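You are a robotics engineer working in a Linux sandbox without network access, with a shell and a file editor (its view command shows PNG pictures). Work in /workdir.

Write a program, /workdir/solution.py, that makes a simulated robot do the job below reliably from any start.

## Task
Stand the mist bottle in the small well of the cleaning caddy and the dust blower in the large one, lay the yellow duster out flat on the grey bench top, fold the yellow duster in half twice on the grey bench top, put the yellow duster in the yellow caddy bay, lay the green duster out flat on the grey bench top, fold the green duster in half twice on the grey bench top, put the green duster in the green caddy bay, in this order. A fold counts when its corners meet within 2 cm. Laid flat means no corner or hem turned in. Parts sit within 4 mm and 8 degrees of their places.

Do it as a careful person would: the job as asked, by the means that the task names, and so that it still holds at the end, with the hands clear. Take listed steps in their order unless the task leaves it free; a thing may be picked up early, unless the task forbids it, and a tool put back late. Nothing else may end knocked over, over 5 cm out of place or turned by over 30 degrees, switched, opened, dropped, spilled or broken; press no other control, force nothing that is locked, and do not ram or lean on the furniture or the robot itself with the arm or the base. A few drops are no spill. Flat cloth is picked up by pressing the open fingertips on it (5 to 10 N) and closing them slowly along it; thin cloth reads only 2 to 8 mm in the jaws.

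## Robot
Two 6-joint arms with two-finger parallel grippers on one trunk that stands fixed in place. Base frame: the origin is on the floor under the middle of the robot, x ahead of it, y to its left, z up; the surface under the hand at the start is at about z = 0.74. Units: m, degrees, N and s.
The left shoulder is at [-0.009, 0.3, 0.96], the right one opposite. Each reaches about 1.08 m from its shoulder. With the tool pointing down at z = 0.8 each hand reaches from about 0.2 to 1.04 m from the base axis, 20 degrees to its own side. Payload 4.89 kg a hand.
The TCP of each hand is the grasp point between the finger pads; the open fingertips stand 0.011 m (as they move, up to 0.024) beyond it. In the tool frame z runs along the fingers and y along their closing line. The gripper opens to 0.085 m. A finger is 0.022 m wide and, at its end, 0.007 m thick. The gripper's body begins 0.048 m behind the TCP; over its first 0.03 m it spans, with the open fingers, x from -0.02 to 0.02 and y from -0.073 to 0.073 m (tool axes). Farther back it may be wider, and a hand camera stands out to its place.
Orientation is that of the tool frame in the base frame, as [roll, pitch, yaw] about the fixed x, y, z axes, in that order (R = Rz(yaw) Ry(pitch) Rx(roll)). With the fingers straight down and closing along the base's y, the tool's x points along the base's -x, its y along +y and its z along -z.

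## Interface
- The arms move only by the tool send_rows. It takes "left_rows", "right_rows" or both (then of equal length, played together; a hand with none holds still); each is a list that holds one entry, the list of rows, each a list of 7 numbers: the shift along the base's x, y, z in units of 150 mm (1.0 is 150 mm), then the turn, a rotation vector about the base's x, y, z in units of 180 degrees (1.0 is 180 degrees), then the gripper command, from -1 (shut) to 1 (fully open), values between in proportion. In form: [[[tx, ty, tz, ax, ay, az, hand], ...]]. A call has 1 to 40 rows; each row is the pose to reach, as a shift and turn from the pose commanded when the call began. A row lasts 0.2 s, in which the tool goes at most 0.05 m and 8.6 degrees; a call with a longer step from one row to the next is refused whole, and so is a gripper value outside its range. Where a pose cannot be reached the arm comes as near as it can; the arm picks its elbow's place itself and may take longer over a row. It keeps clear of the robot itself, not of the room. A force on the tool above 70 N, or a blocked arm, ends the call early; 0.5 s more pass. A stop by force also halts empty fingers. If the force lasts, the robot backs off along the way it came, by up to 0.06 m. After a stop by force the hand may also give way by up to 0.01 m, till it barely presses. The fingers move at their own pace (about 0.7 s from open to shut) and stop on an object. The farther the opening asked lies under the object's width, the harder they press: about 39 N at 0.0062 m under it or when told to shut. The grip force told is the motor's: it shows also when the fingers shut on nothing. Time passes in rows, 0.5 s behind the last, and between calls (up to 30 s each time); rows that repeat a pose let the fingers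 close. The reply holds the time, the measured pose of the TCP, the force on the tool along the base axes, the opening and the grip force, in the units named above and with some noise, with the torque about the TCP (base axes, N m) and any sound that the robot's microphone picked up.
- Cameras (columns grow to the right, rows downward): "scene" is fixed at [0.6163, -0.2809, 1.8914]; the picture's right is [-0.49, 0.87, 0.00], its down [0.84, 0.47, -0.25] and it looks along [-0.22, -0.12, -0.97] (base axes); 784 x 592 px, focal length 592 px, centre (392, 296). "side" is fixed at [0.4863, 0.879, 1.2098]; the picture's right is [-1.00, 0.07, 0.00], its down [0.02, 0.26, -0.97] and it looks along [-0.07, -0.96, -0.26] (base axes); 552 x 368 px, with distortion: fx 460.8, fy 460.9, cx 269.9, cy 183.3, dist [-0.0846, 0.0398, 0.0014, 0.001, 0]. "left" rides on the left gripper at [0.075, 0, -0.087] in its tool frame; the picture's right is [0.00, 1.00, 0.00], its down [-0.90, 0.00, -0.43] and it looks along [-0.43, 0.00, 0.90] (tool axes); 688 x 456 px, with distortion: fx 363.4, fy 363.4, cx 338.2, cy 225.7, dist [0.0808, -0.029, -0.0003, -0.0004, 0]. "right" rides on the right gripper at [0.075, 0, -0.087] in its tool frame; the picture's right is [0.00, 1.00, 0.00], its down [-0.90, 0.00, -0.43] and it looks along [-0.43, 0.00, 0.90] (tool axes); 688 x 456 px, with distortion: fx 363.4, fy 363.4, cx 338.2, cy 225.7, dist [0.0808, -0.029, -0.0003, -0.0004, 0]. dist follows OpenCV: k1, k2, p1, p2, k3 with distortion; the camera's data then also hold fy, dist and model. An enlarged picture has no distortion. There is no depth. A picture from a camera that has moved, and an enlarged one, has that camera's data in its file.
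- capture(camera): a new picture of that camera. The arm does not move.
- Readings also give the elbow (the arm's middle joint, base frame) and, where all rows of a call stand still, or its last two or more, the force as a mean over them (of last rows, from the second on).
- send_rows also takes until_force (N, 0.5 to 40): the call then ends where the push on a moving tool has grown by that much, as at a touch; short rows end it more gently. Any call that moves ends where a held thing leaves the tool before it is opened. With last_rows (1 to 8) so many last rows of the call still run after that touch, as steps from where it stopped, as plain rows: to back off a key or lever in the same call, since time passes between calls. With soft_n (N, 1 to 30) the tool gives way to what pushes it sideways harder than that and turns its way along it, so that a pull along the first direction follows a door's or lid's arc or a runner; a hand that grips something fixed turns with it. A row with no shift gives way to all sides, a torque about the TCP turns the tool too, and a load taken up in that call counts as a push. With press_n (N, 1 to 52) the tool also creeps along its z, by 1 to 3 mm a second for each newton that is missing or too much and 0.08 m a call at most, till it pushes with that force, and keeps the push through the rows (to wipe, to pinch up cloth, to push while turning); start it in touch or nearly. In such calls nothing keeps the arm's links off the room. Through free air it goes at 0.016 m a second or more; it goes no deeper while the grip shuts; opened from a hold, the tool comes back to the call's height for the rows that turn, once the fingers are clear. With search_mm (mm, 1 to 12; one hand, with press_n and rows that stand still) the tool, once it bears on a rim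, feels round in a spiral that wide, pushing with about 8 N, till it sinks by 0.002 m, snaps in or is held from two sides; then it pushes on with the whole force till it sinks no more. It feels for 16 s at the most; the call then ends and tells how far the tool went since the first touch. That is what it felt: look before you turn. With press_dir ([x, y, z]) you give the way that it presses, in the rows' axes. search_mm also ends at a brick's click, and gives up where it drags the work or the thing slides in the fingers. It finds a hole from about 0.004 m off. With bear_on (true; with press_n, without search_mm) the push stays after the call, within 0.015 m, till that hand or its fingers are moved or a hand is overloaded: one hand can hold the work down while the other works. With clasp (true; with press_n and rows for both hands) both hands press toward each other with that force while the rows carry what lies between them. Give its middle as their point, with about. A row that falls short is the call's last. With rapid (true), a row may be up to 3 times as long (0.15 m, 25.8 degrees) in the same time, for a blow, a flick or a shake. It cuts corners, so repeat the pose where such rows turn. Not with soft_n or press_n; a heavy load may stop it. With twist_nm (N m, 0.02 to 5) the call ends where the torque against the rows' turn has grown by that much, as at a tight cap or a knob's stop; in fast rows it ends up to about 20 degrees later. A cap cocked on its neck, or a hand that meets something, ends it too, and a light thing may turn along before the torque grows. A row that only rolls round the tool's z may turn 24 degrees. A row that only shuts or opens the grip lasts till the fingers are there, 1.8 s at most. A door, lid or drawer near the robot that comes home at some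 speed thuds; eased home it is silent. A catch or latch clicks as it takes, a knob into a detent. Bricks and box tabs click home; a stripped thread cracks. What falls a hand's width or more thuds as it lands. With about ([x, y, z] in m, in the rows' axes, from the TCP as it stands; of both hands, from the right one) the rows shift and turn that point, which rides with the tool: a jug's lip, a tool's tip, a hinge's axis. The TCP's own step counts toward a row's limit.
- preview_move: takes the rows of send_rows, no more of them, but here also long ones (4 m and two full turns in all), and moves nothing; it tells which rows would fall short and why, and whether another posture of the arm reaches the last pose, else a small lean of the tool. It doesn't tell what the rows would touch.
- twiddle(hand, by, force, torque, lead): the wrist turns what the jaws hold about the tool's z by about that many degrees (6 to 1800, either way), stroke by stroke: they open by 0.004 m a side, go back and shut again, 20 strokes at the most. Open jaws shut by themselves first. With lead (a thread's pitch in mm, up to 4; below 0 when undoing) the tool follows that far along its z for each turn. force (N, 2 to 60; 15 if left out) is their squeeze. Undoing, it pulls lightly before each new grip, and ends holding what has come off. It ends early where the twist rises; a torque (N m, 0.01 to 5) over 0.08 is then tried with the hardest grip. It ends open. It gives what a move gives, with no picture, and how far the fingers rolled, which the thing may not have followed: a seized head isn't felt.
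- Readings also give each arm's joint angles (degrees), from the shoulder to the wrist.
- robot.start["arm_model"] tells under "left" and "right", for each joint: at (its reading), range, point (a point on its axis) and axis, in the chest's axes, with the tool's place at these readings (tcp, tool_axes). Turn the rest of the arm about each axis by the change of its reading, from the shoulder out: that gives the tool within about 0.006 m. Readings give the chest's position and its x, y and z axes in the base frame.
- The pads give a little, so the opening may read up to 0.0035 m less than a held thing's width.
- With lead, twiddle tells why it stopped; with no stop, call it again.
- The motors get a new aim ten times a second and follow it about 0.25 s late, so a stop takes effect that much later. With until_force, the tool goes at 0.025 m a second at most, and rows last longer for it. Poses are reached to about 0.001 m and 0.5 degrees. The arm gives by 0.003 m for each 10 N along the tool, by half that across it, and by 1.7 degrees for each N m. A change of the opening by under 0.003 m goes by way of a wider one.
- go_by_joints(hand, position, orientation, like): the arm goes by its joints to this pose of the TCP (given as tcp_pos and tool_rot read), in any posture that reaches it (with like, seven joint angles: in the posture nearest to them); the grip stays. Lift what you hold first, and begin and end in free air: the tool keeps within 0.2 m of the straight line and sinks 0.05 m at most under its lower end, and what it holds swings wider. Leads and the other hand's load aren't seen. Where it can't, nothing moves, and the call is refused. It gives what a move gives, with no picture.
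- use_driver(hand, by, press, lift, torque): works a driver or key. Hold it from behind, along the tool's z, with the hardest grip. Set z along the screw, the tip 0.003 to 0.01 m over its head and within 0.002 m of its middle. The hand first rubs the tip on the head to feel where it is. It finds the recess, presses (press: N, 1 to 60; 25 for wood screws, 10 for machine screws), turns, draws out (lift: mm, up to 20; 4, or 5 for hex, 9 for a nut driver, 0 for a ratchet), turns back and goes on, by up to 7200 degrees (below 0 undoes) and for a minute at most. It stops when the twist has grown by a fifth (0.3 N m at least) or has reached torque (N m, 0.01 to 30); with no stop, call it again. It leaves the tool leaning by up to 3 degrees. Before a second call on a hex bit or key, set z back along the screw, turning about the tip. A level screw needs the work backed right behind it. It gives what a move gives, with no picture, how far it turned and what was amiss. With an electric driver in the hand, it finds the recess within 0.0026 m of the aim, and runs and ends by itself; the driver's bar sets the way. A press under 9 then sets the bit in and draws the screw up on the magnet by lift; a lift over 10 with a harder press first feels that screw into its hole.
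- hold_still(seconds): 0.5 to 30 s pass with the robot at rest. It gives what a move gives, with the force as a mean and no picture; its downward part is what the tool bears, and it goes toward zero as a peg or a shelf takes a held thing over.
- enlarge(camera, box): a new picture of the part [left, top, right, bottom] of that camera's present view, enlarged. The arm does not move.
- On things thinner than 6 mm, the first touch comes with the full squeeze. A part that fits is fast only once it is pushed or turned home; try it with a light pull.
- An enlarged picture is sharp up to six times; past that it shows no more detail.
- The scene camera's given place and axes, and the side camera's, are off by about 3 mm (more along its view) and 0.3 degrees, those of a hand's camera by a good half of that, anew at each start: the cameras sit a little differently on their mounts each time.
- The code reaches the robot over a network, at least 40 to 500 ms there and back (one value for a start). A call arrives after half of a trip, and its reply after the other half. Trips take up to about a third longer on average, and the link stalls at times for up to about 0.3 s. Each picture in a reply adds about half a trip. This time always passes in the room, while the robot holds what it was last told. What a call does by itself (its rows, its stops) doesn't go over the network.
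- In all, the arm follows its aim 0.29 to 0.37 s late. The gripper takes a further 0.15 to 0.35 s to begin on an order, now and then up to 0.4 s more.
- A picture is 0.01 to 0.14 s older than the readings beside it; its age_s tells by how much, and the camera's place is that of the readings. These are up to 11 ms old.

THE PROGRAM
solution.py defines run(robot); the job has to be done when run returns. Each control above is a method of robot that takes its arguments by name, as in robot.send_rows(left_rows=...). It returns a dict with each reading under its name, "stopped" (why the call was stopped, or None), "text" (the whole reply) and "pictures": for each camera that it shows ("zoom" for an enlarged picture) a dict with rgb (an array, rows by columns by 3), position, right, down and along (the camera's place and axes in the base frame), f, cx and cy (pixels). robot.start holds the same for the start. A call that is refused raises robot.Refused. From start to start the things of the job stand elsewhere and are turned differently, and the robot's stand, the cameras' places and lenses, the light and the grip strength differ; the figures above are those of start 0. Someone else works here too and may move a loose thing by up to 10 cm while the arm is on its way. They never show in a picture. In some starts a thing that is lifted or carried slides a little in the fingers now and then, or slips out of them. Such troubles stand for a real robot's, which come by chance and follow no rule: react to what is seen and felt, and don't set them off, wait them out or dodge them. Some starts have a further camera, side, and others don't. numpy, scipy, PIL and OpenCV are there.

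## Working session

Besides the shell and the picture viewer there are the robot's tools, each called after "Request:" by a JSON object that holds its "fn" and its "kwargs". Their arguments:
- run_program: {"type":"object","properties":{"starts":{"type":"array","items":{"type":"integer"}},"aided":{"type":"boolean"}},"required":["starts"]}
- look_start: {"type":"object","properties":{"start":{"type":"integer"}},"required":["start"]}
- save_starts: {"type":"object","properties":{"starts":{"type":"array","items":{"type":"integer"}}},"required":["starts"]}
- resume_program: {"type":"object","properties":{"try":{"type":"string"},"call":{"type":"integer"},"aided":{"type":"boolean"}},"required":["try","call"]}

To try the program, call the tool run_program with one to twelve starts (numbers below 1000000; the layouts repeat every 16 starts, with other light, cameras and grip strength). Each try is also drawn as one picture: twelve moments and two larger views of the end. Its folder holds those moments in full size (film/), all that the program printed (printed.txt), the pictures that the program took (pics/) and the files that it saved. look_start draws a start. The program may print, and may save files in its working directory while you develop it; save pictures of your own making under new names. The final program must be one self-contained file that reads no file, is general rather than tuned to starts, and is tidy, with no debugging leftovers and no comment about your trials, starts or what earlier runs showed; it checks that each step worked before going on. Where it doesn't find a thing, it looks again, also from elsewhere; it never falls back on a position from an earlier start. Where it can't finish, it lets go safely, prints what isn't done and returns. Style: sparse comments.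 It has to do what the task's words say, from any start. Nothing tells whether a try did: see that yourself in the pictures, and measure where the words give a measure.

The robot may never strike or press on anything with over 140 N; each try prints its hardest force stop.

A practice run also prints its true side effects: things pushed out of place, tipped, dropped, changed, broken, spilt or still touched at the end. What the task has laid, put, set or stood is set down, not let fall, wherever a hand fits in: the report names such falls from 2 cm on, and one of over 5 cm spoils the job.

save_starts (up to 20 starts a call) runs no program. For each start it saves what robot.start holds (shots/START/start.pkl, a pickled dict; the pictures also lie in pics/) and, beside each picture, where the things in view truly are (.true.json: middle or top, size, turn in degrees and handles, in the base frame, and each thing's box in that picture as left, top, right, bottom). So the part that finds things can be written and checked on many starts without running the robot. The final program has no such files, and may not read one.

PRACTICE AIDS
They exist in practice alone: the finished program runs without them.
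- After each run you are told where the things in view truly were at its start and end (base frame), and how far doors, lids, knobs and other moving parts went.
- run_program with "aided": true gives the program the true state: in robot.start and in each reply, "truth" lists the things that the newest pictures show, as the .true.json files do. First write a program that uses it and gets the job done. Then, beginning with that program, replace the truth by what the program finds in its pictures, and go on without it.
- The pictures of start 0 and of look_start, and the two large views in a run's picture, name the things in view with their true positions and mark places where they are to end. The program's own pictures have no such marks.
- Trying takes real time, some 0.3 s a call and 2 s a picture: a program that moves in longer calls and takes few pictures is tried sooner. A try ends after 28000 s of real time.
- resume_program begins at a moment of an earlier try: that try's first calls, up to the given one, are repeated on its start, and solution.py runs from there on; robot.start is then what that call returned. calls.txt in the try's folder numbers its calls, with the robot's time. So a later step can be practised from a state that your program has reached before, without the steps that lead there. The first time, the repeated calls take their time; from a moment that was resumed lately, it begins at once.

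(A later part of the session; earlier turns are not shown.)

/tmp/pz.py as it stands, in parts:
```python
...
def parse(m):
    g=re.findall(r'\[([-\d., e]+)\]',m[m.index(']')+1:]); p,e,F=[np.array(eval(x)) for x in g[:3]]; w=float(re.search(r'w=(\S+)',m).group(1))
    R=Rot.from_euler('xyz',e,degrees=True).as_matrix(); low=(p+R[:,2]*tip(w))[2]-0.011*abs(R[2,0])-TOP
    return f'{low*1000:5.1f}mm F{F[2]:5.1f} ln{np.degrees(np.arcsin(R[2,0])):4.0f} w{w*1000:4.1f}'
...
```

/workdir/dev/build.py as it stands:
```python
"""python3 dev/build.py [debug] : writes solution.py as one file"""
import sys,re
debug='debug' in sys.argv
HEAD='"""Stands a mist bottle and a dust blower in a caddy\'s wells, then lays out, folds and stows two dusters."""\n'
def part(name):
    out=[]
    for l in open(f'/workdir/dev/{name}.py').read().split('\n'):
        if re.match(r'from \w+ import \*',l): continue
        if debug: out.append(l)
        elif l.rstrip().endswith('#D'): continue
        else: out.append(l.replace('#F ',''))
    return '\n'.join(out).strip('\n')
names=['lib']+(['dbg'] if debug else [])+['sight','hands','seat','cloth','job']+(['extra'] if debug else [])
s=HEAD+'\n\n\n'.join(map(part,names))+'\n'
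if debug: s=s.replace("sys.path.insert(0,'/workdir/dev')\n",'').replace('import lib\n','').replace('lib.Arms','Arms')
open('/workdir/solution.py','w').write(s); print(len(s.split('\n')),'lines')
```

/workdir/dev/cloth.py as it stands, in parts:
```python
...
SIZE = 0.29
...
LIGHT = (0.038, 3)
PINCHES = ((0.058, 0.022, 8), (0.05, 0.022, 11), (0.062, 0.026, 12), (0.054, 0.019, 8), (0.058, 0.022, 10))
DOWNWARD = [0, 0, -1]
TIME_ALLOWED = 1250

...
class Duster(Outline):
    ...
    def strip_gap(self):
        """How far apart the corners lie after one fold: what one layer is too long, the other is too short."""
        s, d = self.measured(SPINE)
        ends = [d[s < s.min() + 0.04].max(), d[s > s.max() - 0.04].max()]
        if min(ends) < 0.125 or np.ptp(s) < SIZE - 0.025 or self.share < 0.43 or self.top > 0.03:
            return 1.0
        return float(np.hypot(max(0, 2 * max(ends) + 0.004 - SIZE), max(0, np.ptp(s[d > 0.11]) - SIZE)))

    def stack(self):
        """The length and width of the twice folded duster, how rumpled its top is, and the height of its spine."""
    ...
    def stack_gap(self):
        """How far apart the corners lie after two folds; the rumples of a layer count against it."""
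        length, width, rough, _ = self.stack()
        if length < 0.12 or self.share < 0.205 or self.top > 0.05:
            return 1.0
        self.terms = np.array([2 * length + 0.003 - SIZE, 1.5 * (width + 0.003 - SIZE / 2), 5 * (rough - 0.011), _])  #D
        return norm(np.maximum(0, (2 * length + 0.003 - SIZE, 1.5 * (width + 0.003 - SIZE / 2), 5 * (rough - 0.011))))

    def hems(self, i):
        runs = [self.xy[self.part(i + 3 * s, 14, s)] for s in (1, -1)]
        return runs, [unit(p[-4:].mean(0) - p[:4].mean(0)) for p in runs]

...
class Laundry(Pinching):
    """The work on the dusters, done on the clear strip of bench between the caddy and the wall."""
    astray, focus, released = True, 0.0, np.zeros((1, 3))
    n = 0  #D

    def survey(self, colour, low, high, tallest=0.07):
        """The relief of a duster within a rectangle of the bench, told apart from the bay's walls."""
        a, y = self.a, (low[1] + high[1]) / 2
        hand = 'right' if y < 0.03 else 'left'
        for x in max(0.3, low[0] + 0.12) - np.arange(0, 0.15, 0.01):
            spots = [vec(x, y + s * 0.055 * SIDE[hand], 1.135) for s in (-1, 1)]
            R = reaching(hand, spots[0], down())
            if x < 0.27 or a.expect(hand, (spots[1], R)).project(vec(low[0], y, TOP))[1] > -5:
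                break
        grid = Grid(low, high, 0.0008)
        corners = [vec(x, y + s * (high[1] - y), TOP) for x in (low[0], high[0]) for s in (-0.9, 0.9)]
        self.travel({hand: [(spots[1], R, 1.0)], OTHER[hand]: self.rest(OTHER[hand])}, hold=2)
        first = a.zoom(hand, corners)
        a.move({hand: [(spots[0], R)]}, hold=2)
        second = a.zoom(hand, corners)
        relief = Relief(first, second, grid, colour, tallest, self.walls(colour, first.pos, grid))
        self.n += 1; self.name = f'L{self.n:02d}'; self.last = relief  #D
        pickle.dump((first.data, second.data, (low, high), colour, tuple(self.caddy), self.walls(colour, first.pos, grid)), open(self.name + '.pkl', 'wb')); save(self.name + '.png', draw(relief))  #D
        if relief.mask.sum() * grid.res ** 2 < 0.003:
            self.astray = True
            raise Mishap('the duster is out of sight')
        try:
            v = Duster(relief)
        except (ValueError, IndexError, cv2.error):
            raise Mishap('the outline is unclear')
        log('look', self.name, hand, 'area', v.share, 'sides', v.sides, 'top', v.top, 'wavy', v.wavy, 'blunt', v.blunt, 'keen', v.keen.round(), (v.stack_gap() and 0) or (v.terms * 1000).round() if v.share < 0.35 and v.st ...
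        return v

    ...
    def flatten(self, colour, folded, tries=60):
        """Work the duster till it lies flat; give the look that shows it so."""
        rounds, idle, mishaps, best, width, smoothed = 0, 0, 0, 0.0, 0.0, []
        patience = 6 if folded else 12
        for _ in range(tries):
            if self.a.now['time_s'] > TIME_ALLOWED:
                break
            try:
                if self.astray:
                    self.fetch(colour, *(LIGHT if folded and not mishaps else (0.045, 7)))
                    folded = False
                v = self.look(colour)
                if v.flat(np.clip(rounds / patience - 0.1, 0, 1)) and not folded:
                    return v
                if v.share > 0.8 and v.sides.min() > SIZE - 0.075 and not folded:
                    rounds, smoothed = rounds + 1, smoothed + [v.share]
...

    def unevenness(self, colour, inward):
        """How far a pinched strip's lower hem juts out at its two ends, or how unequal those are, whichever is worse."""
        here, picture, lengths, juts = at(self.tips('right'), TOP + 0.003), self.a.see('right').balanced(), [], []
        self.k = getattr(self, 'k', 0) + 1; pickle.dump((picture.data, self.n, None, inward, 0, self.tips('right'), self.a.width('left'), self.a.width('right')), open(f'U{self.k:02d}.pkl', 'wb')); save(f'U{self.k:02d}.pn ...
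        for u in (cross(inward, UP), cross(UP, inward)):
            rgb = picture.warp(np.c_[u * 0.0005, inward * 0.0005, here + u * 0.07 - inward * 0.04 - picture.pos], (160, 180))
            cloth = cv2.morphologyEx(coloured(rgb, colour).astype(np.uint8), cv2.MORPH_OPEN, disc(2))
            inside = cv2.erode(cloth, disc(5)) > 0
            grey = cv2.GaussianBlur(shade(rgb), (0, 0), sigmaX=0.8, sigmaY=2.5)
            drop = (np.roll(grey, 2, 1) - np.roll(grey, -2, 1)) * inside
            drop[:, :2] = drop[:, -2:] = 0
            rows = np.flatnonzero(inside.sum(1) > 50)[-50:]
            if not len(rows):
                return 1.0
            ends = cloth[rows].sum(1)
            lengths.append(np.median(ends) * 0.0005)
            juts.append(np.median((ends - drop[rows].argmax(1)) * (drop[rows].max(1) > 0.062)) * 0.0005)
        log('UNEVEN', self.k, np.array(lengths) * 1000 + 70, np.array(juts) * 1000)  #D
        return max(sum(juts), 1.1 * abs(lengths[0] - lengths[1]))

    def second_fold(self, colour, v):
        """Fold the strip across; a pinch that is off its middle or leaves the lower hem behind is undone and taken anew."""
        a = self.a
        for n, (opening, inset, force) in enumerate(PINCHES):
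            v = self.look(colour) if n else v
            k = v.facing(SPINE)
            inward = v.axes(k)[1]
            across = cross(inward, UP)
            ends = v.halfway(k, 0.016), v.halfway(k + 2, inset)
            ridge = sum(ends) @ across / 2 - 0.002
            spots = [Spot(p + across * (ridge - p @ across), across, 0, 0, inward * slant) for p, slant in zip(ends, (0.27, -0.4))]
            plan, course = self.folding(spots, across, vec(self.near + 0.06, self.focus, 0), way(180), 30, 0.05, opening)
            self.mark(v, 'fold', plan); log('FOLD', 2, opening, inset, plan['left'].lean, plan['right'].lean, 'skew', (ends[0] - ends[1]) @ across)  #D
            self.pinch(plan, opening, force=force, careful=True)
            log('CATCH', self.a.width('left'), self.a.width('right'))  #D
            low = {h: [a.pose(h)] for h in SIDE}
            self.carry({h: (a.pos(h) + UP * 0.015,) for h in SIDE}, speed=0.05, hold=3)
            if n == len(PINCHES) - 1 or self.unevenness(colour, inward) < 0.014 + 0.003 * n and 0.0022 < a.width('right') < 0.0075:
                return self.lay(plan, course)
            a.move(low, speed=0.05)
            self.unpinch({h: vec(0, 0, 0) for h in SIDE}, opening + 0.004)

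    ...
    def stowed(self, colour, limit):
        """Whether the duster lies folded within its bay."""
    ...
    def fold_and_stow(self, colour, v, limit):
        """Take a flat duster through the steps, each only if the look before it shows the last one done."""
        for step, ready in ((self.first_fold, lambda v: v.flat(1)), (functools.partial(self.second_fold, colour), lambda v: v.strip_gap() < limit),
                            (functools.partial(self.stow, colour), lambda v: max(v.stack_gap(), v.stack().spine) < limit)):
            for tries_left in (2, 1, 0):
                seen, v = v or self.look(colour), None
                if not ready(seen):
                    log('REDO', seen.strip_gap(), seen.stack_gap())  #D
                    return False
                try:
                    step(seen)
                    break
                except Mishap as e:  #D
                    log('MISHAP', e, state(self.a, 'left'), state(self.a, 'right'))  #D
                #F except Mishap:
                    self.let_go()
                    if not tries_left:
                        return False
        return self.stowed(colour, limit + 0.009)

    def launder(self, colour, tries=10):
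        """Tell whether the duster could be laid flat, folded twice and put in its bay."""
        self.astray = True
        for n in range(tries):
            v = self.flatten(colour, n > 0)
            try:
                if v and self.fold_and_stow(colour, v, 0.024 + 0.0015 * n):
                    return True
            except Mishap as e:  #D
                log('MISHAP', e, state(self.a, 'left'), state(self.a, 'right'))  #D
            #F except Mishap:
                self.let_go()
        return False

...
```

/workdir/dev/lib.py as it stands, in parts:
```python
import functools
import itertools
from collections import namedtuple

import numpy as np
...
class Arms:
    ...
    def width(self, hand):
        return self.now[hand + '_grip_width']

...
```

```bash
cd /workdir; cat dev/hands.py; cat dev/dbg.py | head -90
```

```text
from sight import *  #D
PARTS = (BOTTLE, BLOWER)
EYE, GAZE = vec(0.075, 0, -0.087), unit(vec(-0.43, 0, 0.9))


class Mishap(Exception):
    pass


def easy(hand, p, R):
    """Whether the arm takes this pose with room to spare, well ahead of the trunk."""
    joints, span, roll = wrist(hand, p, R)
    return 0.25 < span < 0.8 and -150 < roll < 160 and joints[:, 0].min() > 0.17


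class Hands:
    """Moves that keep clear of the room and of the other arm."""

    def __init__(self, arms):
        self.a, self.mid = arms, 0.0
        self.room = Room(behind=[block((-0.72, 0), (1, 4), 0, 3)])

    def rest(self, hand):
        return [(vec(0.56, self.mid + 0.44 * SIDE[hand], 1.0), down(), 1.0)]

    def clearance(self, ways, start=None, load=None, without=()):
        """The least room that is left on these ways; load gives the balls that a hand carries."""
        def gaps(row):
            balls = [np.vstack([body(h, p, R, (g + 1) * 0.0425), placed((load or {}).get(h, np.zeros((0, 4))), p, R)])
                     for h, (p, R, g) in zip(SIDE, row)]
            return np.r_[gap(*balls) - 0.008, [0.82 - stretch(h, p, R)[0] for h, (p, R, _) in zip(SIDE, row)],
                         self.room.gaps(np.vstack(balls), without)]

        now = {h: self.a.pose(h) for h in SIDE}
        poses = self.a.rows({h: ways.get(h, []) for h in SIDE}, 0.25, start or now)
        tight = 0 if start else np.minimum(0, gaps(now.values()) - 0.003)
        self.why = lambda: min(((g.min(), int(g.argmin()), row[0][0], row[1][0]) for row in zip(*poses.values()) for g in [gaps(row) - tight]), key=lambda x: x[0])  #D
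        return min(((gaps(row) - tight).min() for row in zip(*poses.values())), default=1.0)

    def route(self, goals, start=None):
        """The clearance and the waypoints of a way to each hand's goals: up first, then round the other arm."""
        best = None
        for aside, height in ((0, 0.84), (0.1, 0.86), (0, 0.95), (0.2, 0.95)):
            ways = {}
            for h, points in goals.items():
                (here, R, _), (q, S, g) = start[h] if start else self.a.pose(h), points[0]
                p, step = at(here, max(here[2], height)), vec(0, aside * SIDE[h], 0)
                q = at(q, max(q[2], height)) + step
                roll, half = stretch(h, q, S)[1] - stretch(h, p, R)[1], (p + step + q) / 2
                ways[h] = [(p, reaching(h, p, R, 0.812)) if p[2] > here[2] + 0.005 else (),
                           (p + step, reaching(h, p + step, R, 0.812)) if aside and p[2] < 0.99 else (),
                           (half, reaching(h, half, R @ turn(UP, -SIDE[h] * roll / 2), 0.812), g) if abs(roll) > 140 else (),
                           (q, reaching(h, q, S, 0.812), g), *(points if norm(q - points[0][0]) > 0.001 else [(), *points[1:]])]
            clear = self.clearance(ways, start)
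            if not best or clear > best[0] + 0.002:
                best = clear, ways
            if clear > 0:
                break
        return best

    def travel(self, goals, **options):
        clear, ways = self.route(goals)
        if clear < 0: self.clearance(ways); log('TIGHT', self.why())  #D
        stopped = self.a.move(ways, **options)
        short = max(norm(self.a.pos(h) - points[-1][0]) for h, points in goals.items())
        if stopped or short > 0.012:
            raise Mishap(stopped or 'out of reach')


class Lookout(Hands):
    """Finds the things on the bench and keeps the model of the room up to date."""

    def __init__(self, arms):
        super().__init__(arms)
        self.caddy, self.near, self.wall = None, 0.0, None
        self.guesses, self.heaps, self.stocktakes = {part: [] for part in PARTS}, {}, 0
        self.chance = np.random.default_rng(0)

    def overview(self):
        """Four pictures of the bench from high up, each time from somewhat elsewhere."""
        shift, pictures = (0, 0.07, -0.07)[self.stocktakes % 3], []
        self.stocktakes += 1
        for ys in ((0.33, -0.3), (0.03, -0.58)):
            self.travel({h: [(vec(0.345 + abs(shift) / 3, y + shift, 1.2), down(), 1.0)] for h, y in zip(SIDE, ys)}, hold=2)
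            pictures += [self.a.see(h).balanced() for h in SIDE]
        return pictures

    def take_stock(self):
        pictures = self.overview()
        self.place_caddy(*find_caddy(pictures))
        if not self.wall:
            self.place_walls(*find_walls(pictures))
        self.place_tub(pictures)
        response, basket = find_basket(pictures)
        if response > 0.35:
            yaw = heading(basket.R[:, 0])
            self.room['basket'] = [block(basket.p, np.add(BASKET, 0.02), yaw, BASKET_TOP + 0.005),
                                   block(basket.p, np.subtract(BASKET, 0.06), yaw, BASKET_TOP + 0.035)]
            self.room['beyond'] = [block((self.wall + 0.16, basket.p[1] + 0.64), (1, 1), 0, 3)]
            self.mid = min(0.0, basket.p[1] - 0.329)
        for part in PARTS:
            self.place_part(part, [pose for _, pose in part.search(pictures)[:2]])
        self.heaps = {colour: find_heap(pictures, colour, basket.p if response > 0.35 else None) for colour in BAYS}
        log('stock', 'wall', self.wall, 'basket', response, basket.p, 'mid', self.mid, self.heaps, {p.name: [(g.p, g.R[:, 2]) for g in v] for p, v in self.guesses.items()})  #D

    def place_caddy(self, quality, pose):
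        log('caddy', quality, pose.p, heading(pose.R[:, 0]))  #D
        if quality < 0.4:
            raise Mishap('the caddy is out of sight')
        self.caddy, yaw = pose, heading(pose.R[:, 0])
        self.near = max(self.near, *[(pose.p + pose.R @ vec(BAY[0], y, 0))[0] + 0.001 for y in (-0.135, 0.135)])
        self.room['caddy'] = [wall for colour in BAYS for wall in frame(self.bay(colour), BAY, yaw, RIM, 0.004)]
        self.room['caddy'] += [block(pose.p + pose.R @ at(PLATE, 0), 2 * np.array(PLATE[2:4]), yaw, PLATE[6])]
        self.room['caddy'] += [block(self.well(part), (0, 0), 0, RIM, part.radius + 0.005) for part in PARTS]

    def place_walls(self, response, ahead, right):
        if response < 0.3:
            raise Mishap('the wall is out of sight')
        self.wall = ahead
        self.room['walls'] = [block((ahead + 0.5, 0), (1, 4), 0, 3), block((0, right - 0.5), (4, 1), 0, 3)]

    def place_tub(self, pictures):
        response, tub = find_tub(pictures)
        log('tub', response, tub.p, heading(tub.R[:, 0]))  #D
        if response > 0.3:
            self.room['tub'] = frame(tub.p, np.add(TUB, 0.004), heading(tub.R[:, 0]), TUB_TOP, 0.019)

    def place_part(self, part, poses):
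        self.guesses[part] = poses
        self.room[part.name] = part.blocks(poses[0]) if poses else []

    def bay(self, colour):
        return at(self.caddy.p + self.caddy.R @ BAYS[colour], FLOOR)

    def well(self, part):
        return at(self.caddy.p + self.caddy.R @ part.well, FLOOR)

    def check_caddy(self, pictures):
        """Find the caddy anew, and shift each picture's camera so that they all agree on its place."""
        found = CADDY.fit(pictures, self.caddy, (0.003, 0.003, 0, 0, 0, 0.015))
        self.place_caddy(*(found if found[0] > 0.5 else max(found, find_caddy(pictures), key=lambda x: x[0])))
        for picture in pictures if len(pictures) > 1 else ():
            _, seen = CADDY.fit([picture], self.caddy, (0.002, 0.002, 0.002, 0, 0, 0.008))
            R = self.caddy.R @ seen.R.T
            log('  register', _, (seen.p - self.caddy.p) * 1000, heading(R[:, 0]))  #D
            picture.pos, picture.axes = self.caddy.p + R @ (picture.pos - seen.p), picture.axes @ R.T

    def views(self, hand, target, other):
        """(cost, two poses) from which a hand sees a point from two sides, past the balls of the other arm."""
        found = []
        for yaw, pitch in itertools.product(range(-180, 180, 15), (32, 48)):
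            R = down(yaw, pitch - 25.5)
            eye = target - R @ GAZE * 0.3
            p = eye - R @ EYE
            if easy(hand, p, R):
                balls = body(hand, p, R, 0.085)
                line = np.c_[np.linspace(eye, target - R @ GAZE * 0.06, 13), np.full(13, 0.01)]
                if self.room.gap(balls) > 0.02 and gap(balls, other) > 0.035:
                    hidden = gap(line, other) < 0 or self.room.gap(line) < 0
                    found.append((hidden + (48 - pitch) / 60 + 0.2 * self.chance.random(), yaw, stretch(hand, p, R)[1], (p, R, 1.0)))
        pairs = [(a[0] + b[0] + abs(abs(wrap(a[1] - b[1])) - 80) / 50 + degrees(a[3][1] @ self.a.rot(hand).T) / 300, a[3], b[3])
                 for a, b in itertools.permutations(found, 2) if abs(a[2] - b[2]) < 140 and abs(wrap(a[1] - b[1])) > 40]
        return sorted(pairs, key=lambda pair: pair[0])

    def inspect(self, target, holder=None):
        """Two close pictures of a point; a hand that holds something stays where it is."""
        options = []
        for hand in SIDE.keys() - {holder}:
            p, R, _ = self.a.pose(holder) if holder else self.rest(OTHER[hand])[0]
            options += [(*pair, hand) for pair in self.views(hand, target, body(OTHER[hand], p, R, 0.05))[:16]]
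        for _, first, second, hand in sorted(options, key=lambda option: option[0]):
            goals = {h: [first] if h == hand else self.rest(h) for h in SIDE if h != holder}
            there = {h: goals[h][0] if h in goals else self.a.pose(h) for h in SIDE}
            if self.route({hand: [second]}, there)[0] > 0 and self.route(goals)[0] > 0:
                self.travel(goals, hold=2)
                pictures = [self.a.see(hand).balanced()]
                self.travel({hand: [second]}, hold=2)
                log('inspect', hand, _, first[0], second[0])  #D
                return pictures + [self.a.see(hand).balanced()]
        raise Mishap('no view within reach')
import sys,os,re,time,json,pickle
sys.path.insert(0,'/workdir/dev')
from lib import *
import lib
_f=None; T0=time.time(); CALLS=[0]; NOW=[0.0]
def start_no():
    m=re.search(r'start(\d+)',os.getcwd()); return int(m.group(1)) if m else 0
def fmt(x):
    if isinstance(x,np.ndarray): return np.array2string(x,precision=3,suppress_small=True,separator=',').replace(' ','').replace('\n','')
    if isinstance(x,(float,np.floating)): return f'{x:.4g}'
    if isinstance(x,(list,tuple)): return '('+' '.join(map(fmt,x))+')'
    if isinstance(x,dict): return '{'+' '.join(f'{k}:{fmt(v)}' for k,v in x.items())+'}'
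    return str(x)
def log(*a):
    global _f
    if _f is None: _f=open('log.txt','a')
    print(f'[{NOW[0]:.0f}|{time.time()-T0:.0f}|c{CALLS[0]}]',*map(fmt,a),file=_f,flush=True)
KNOWN=('stops so far','time_s','left_','right_','chest','left joints allow','right joints allow')
TRUTH=[None]
def note(self,r):
    CALLS[0]+=1
    if 'truth' in r: TRUTH[0]=r['truth']
    if 'left_tcp_pos' in r:
        self.now=r; NOW[0]=r['time_s']
        for l in r['text'].split('\n'):
            if not l.startswith(KNOWN) and 'as much as was asked' not in l and l.strip(): log('   note:',l[:200])
    return r
lib.Arms.note=note
def thing(name,truth=None):
    return next((t for t in (truth or TRUTH[0] or []) if t['name']==name),None)
def state(a,h):
    r=a.now; return f"{h} {r[h+'_tcp_pos']} {r[h+'_tool_rot']} F{r.get(h+'_mean force',r[h+'_force'])} w={r[h+'_grip_width']} ff={r[h+'_finger_force']}"
def save(name,rgb): cv2.imwrite(name,rgb[...,::-1])
def load(f):
    d=json.load(open(f[:-4]+'.json')); d['rgb']=cv2.imread(f)[...,::-1].copy(); return Picture(d)
def draw(r,marks=(),top=0.03,ticks=True):
    col=cv2.applyColorMap(np.clip(r.height/top*255,0,255).astype(np.uint8),cv2.COLORMAP_TURBO)[...,::-1].copy()
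    col[~r.sure]=col[~r.sure]//2; col[~r.mask]=0
    im=r.rgb.copy(); g=r.grid
    if ticks:
        for x in np.arange(0,1.2,0.05):
            for y in np.arange(-1,1,0.05):
                u=g.cell(vec(x,y)).astype(int); cv2.circle(im,tuple(map(int,u)),1,(255,0,0),-1)
                if abs(x)<1e-6: cv2.putText(im,f'{y:.2f}',(int(u[0])-14,12),0,0.35,(255,0,0))
                if abs(y)<1e-6: cv2.putText(im,f'{x:.2f}',(2,int(u[1])+4),0,0.35,(255,0,0))
    for m in marks:
        if m[0]=='o': cv2.circle(im,tuple(map(int,g.cell(m[1]))),5,m[2],1)
        if m[0]=='l': cv2.line(im,tuple(map(int,g.cell(m[1]))),tuple(map(int,g.cell(m[2]))),m[3],2)
        if m[0]=='t': cv2.putText(im,m[2],tuple(map(int,g.cell(m[1]))),0,0.7,(0,0,255),2)
        if m[0]=='T': cv2.putText(im,m[2],tuple(map(int,g.cell(m[1]))),0,0.9,(0,0,255),2)
    return np.hstack([im,col])

def guarded(f):
    def run(robot):
        try: f(robot)
        except Exception:
            import traceback
            log('CRASH',traceback.format_exc())
            if os.environ.get('FAKE'): raise
            print('crash, see log')
    return run

def peeker(robot,a):
    n=[0]
    def peek(points=None):
        cam='side' if 'side' in robot.start['pictures'] else 'scene'
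        pic=Picture(robot.start['pictures'][cam]); c=at(a.pos('right')+vec(0,0.04,0),0.84) if points is None else points
        uv=pic.project(c); H,W=pic.rgb.shape[:2]; w=0.22*pic.f[0]/norm(c-pic.pos); h=w*H/W
        m=np.clip(uv,[w,h],[W-w,H-h]); box=[int(x) for x in (m[0]-w,m[1]-h,m[0]+w,m[1]+h)]
        n[0]+=1; save(f'P{n[0]:02d}.png',a.note(robot.enlarge(camera=cam,box=box))['pictures']['zoom']['rgb'])
    return peek


def true_pose(part):
    t=thing(part.name)
    return t and ('TRUE',np.array(t['centre']),t.get('tilt'))
SHOTS=[0]
def shot(shape,pictures,pose):
    out=[]
    for s in shape.sightings(pictures,pose):
        s.marks(shape,pose); im=s.view.rgb.copy(); c=s.canvas
        im[(c!=np.roll(c,1,0))|(c!=np.roll(c,1,1))]=(255,0,255); out.append(im)
    SHOTS[0]+=1; save(f'S{SHOTS[0]:02d}.png',np.hstack(out))
```

```bash
cd /workdir; cp dev/cloth.py dev/cloth_034.py; python3 - <<'E'
p='dev/cloth.py'; s=open(p).read()
def rep(a,b):
    global s
    assert s.count(a)==1,(s.count(a),a); s=s.replace(a,b)
rep("PINCHES = ((0.058, 0.022, 8), (0.05, 0.022, 11), (0.062, 0.026, 12), (0.054, 0.019, 8), (0.058, 0.022, 10))",
    "PINCHES = ((0.058, 0.022, 8), (0.062, 0.026, 12), (0.06, 0.028, 10), (0.064, 0.032, 12), (0.058, 0.022, 10), (0.062, 0.026, 12), (0.06, 0.026, 10))")
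rep("TIME_ALLOWED = 1250","TIME_ALLOWED = 7900")
rep("""            if self.a.now['time_s'] > TIME_ALLOWED:
                break
""","""            if self.late():
                break
""")
rep("""    n = 0  #D

""","""    n = 0  #D

    def __init__(self, arms):
        super().__init__(arms)
        self.began = time.time()

    def late(self):
        return time.time() - self.began > TIME_ALLOWED

""")
rep("max(0.3, low[0] + 0.12)","max(0.35, low[0] + 0.12)")
rep("if x < 0.27 or","if x < 0.355 or")
rep('''    def unevenness(self, colour, inward):
        """How far a pinched strip's lower hem juts out at its two ends, or how unequal those are, whichever is worse."""''',
'''    def ends(self, colour, inward):
        """How far the two ends of a pinched strip reach from the fingers, and how far its lower hem juts out there."""''')
rep("""            if not len(rows):
                return 1.0
            ends = cloth[rows].sum(1)
            lengths.append(np.median(ends) * 0.0005)
""","""            if not len(rows):
                return np.ones((2, 2))
            ends = cloth[rows].sum(1)
            lengths.append(0.07 + np.median(ends) * 0.0005)
""")
rep("np.array(lengths) * 1000 + 70,","np.array(lengths) * 1000,")
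rep("        return max(sum(juts), 1.1 * abs(lengths[0] - lengths[1]))\n",
'''        return np.array([lengths, juts])

    def caught(self, colour, inward, opening, n):
        """Whether the pinch holds both layers and has drawn both ends in alike; each further try is judged more mildly."""
        lengths, juts = self.ends(colour, inward)
        slip = lengths - (SIZE - opening) / 2 + (0.001, -0.001)
        return slip.max() < 0.0075 + 0.0007 * n and juts.sum() < 0.014 + 0.003 * n and 0.00365 < self.a.width('right') < 0.0075
''')
rep("ridge = sum(ends) @ across / 2 - 0.002","ridge = sum(ends) @ across / 2")
rep("if n == len(PINCHES) - 1 or self.unevenness(colour, inward) < 0.014 + 0.003 * n and 0.0022 < a.width('right') < 0.0075:",
    "if n == len(PINCHES) - 1 or self.late() or self.caught(colour, inward, opening, n):")
rep("""    def hems(self, i):
""","""    def bulky(self):
        \"\"\"Whether a layer is bunched up inside the spine.\"\"\"
        return self.stack().spine > 0.024 and self.share < 0.238

    def hems(self, i):
""")
rep("lambda v: max(v.stack_gap(), v.stack().spine) < limit)","lambda v: v.stack_gap() < limit and not v.bulky())")
rep("self.stowed(colour, limit + 0.009)","self.stowed(colour, 1.7 * limit)")
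rep("0.024 + 0.0015 * n):","0.0195 + 0.0015 * n):")
rep("lambda v: v.strip_gap() < limit)","lambda v: v.strip_gap() < limit + 0.0045)")
open(p,'w').write(s)
p='dev/lib.py'; s=open(p).read()
rep("import itertools\n","import itertools\nimport time\n")
open(p,'w').write(s)
E
grep -n "def ends\|\.ends\b\|def caught\|def late\|began\|def bulky" dev/lib.py dev/sight.py dev/hands.py dev/seat.py dev/cloth.py
python3 dev/build.py debug && timeout 100 python3 dev/fake.py 3 2>&1 | tail -15
for r in runs/034_start46{0,2,3} runs/033_start* ; do grep END $r/log.txt; done | head -8; for r in 020 021 022 023 024 025 026 027 028 029 030 031 032 033; do echo $r $(ls -d runs/${r}_start* 2>/dev/null| wc -l) $(tail -qn1 runs/${r}_start*/log.txt 2>/dev/null | cut -d' ' -f1 | head -3); done
```

```text
dev/sight.py:59:            cv2.fillConvexPoly(canvas, cv2.convexHull(uv[shape.ends[k]:shape.ends[k + 1]]), shape.tones[k], shift=4)
dev/sight.py:72:        self.ends = np.cumsum([0] + [len(points) for _, points in parts])
dev/cloth.py:107:    def bulky(self):
dev/cloth.py:298:        self.began = time.time()
dev/cloth.py:300:    def late(self):
dev/cloth.py:301:        return time.time() - self.began > TIME_ALLOWED
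dev/cloth.py:672:    def ends(self, colour, inward):
dev/cloth.py:692:    def caught(self, colour, inward, opening, n):
dev/cloth.py:694:        lengths, juts = self.ends(colour, inward)
2077 lines
ok 3 1100
[1309|6030|c641] END 4
[1359|6349|c633] END 4
[1278|5942|c634] END 4
[256|857|c123] END 1
[250|858|c134] END 1
[259|937|c121] END 1
[398|1407|c164] END 0
[289|886|c140] END 1
020 12 [551|1235|c243] [483|1200|c205]
021 8 [8|8|c5] [8|9|c5] [8|8|c5]
022 8 [8|8|c5] [8|11|c5] [7|8|c5]
023 12 [196|308|c72] [341|474|c128] [163|258|c78]
024 12
025 12 [574|1961|c262]
026 1 1797922025
027 1 1797922067
028 12 [682|1997|c281] [640|1942|c278]
029 12 [855|2233|c377]
030 12 [459|1831|c222] [295|1667|c150] [385|1799|c196]
031 12
032 12
033 10
```

```bash
cd /workdir; cat > dev/final.sh <<'E'
set -e
cd /workdir
sed -i 's/^TIME_ALLOWED = .*/TIME_ALLOWED = 26000/' dev/cloth.py
python3 dev/build.py
python3 dev/names.py
E
cat > dev/names.py <<'E'
import ast,builtins,symtable,re,importlib.util
s=open('/workdir/solution.py').read(); t=ast.parse(s)
spec=importlib.util.spec_from_file_location('s','/workdir/solution.py'); m=importlib.util.module_from_spec(spec); spec.loader.exec_module(m)
bad=set()
def walk(tb):
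    for y in tb.get_symbols():
        if y.is_global() and y.is_referenced() and not hasattr(m,y.get_name()) and not hasattr(builtins,y.get_name()): bad.add(y.get_name())
    for c in tb.get_children(): walk(c)
walk(symtable.symtable(s,'s','exec'))
A=[n for n in ast.walk(t) if isinstance(n,ast.Attribute) and isinstance(n.value,ast.Name) and n.value.id=='self']
known={n.attr for n in A if isinstance(n.ctx,ast.Store)}|{k for c in vars(m).values() if isinstance(c,type) for k in dir(c)}
print('undefined',bad,'attrs',{n.attr for n in A}-known,'debris',re.findall(r'\blog\(|#D|#F|pickle|\bsave\(|\bopen\(',s))
defs=[n.name for n in ast.walk(t) if isinstance(n,(ast.FunctionDef,ast.ClassDef))]+[x.id for n in t.body if isinstance(n,ast.Assign) for g in n.targets for x in ast.walk(g) if isinstance(x,ast.Name)]
print('unused',[d for d in defs if len(re.findall(r'\b'+d+r'\b',s))<2 and not d.startswith('__')])
print([l.strip() for l in s.split('\n') if '#' in l or 'TIME_ALLOWED' in l])
E
bash dev/final.sh; grep -h END runs/034_start*/log.txt | tr '\n' ' '
sed -i 's/^TIME_ALLOWED = .*/TIME_ALLOWED = 7700/' dev/cloth.py; python3 dev/build.py debug; cp solution.py dev/sol_035.py; grep -n "^TIME_ALLOWED" solution.py; python3 -m py_compile solution.py
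```

```text
1898 lines
undefined {'colour', 'middle', 'angle', 'wall'} attrs set() debris ['log(']
unused []
["# What a painted tone (row) earns on a pixel's tone (column); a black pixel may be a finger in front of it.", 'TIME_ALLOWED = 26000', '# A row that only shuts the grip waits for the fingers; with a slight shift in each they close in one go.', 'return time.time() - self.began > TIME_ALLOWED']
[1309|6030|c641] END 4 [955|3969|c457] END 0 [1359|6349|c633] END 4 [1278|5942|c634] END 4 [1306|6178|c626] END 4 [1328|6269|c612] END 5 [1288|5921|c595] END 4 [1330|6307|c586] END 5 [1268|5982|c588] END 5 [1283|5639|c618] END 5 [1297|5426|c528] END 4 [1274|6127|c643] END 4 2077 lines
1241:TIME_ALLOWED = 7700
```

```bash
cd /workdir; python3 dev/build.py >/dev/null; grep -n "log(" solution.py; python3 -V; python3 - <<'E'
import dis,builtins,importlib.util
s=open('/workdir/solution.py').read()
spec=importlib.util.spec_from_file_location('s','/workdir/solution.py'); m=importlib.util.module_from_spec(spec); spec.loader.exec_module(m)
def walk(c):
    for i in dis.get_instructions(c):
        if i.opname=='LOAD_GLOBAL' and not hasattr(m,i.argval) and not hasattr(builtins,i.argval): print('undefined',c.co_name,i.argval)
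    for k in c.co_consts:
        if hasattr(k,'co_code'): walk(k)
walk(compile(s,'s','exec')); print('checked')
E
cp dev/sol_035.py solution.py
```

```text
284:    return np.log(cv2.cvtColor(rgb, cv2.COLOR_RGB2GRAY).astype(np.float32) + 4)
Python 3.13.15
checked
```

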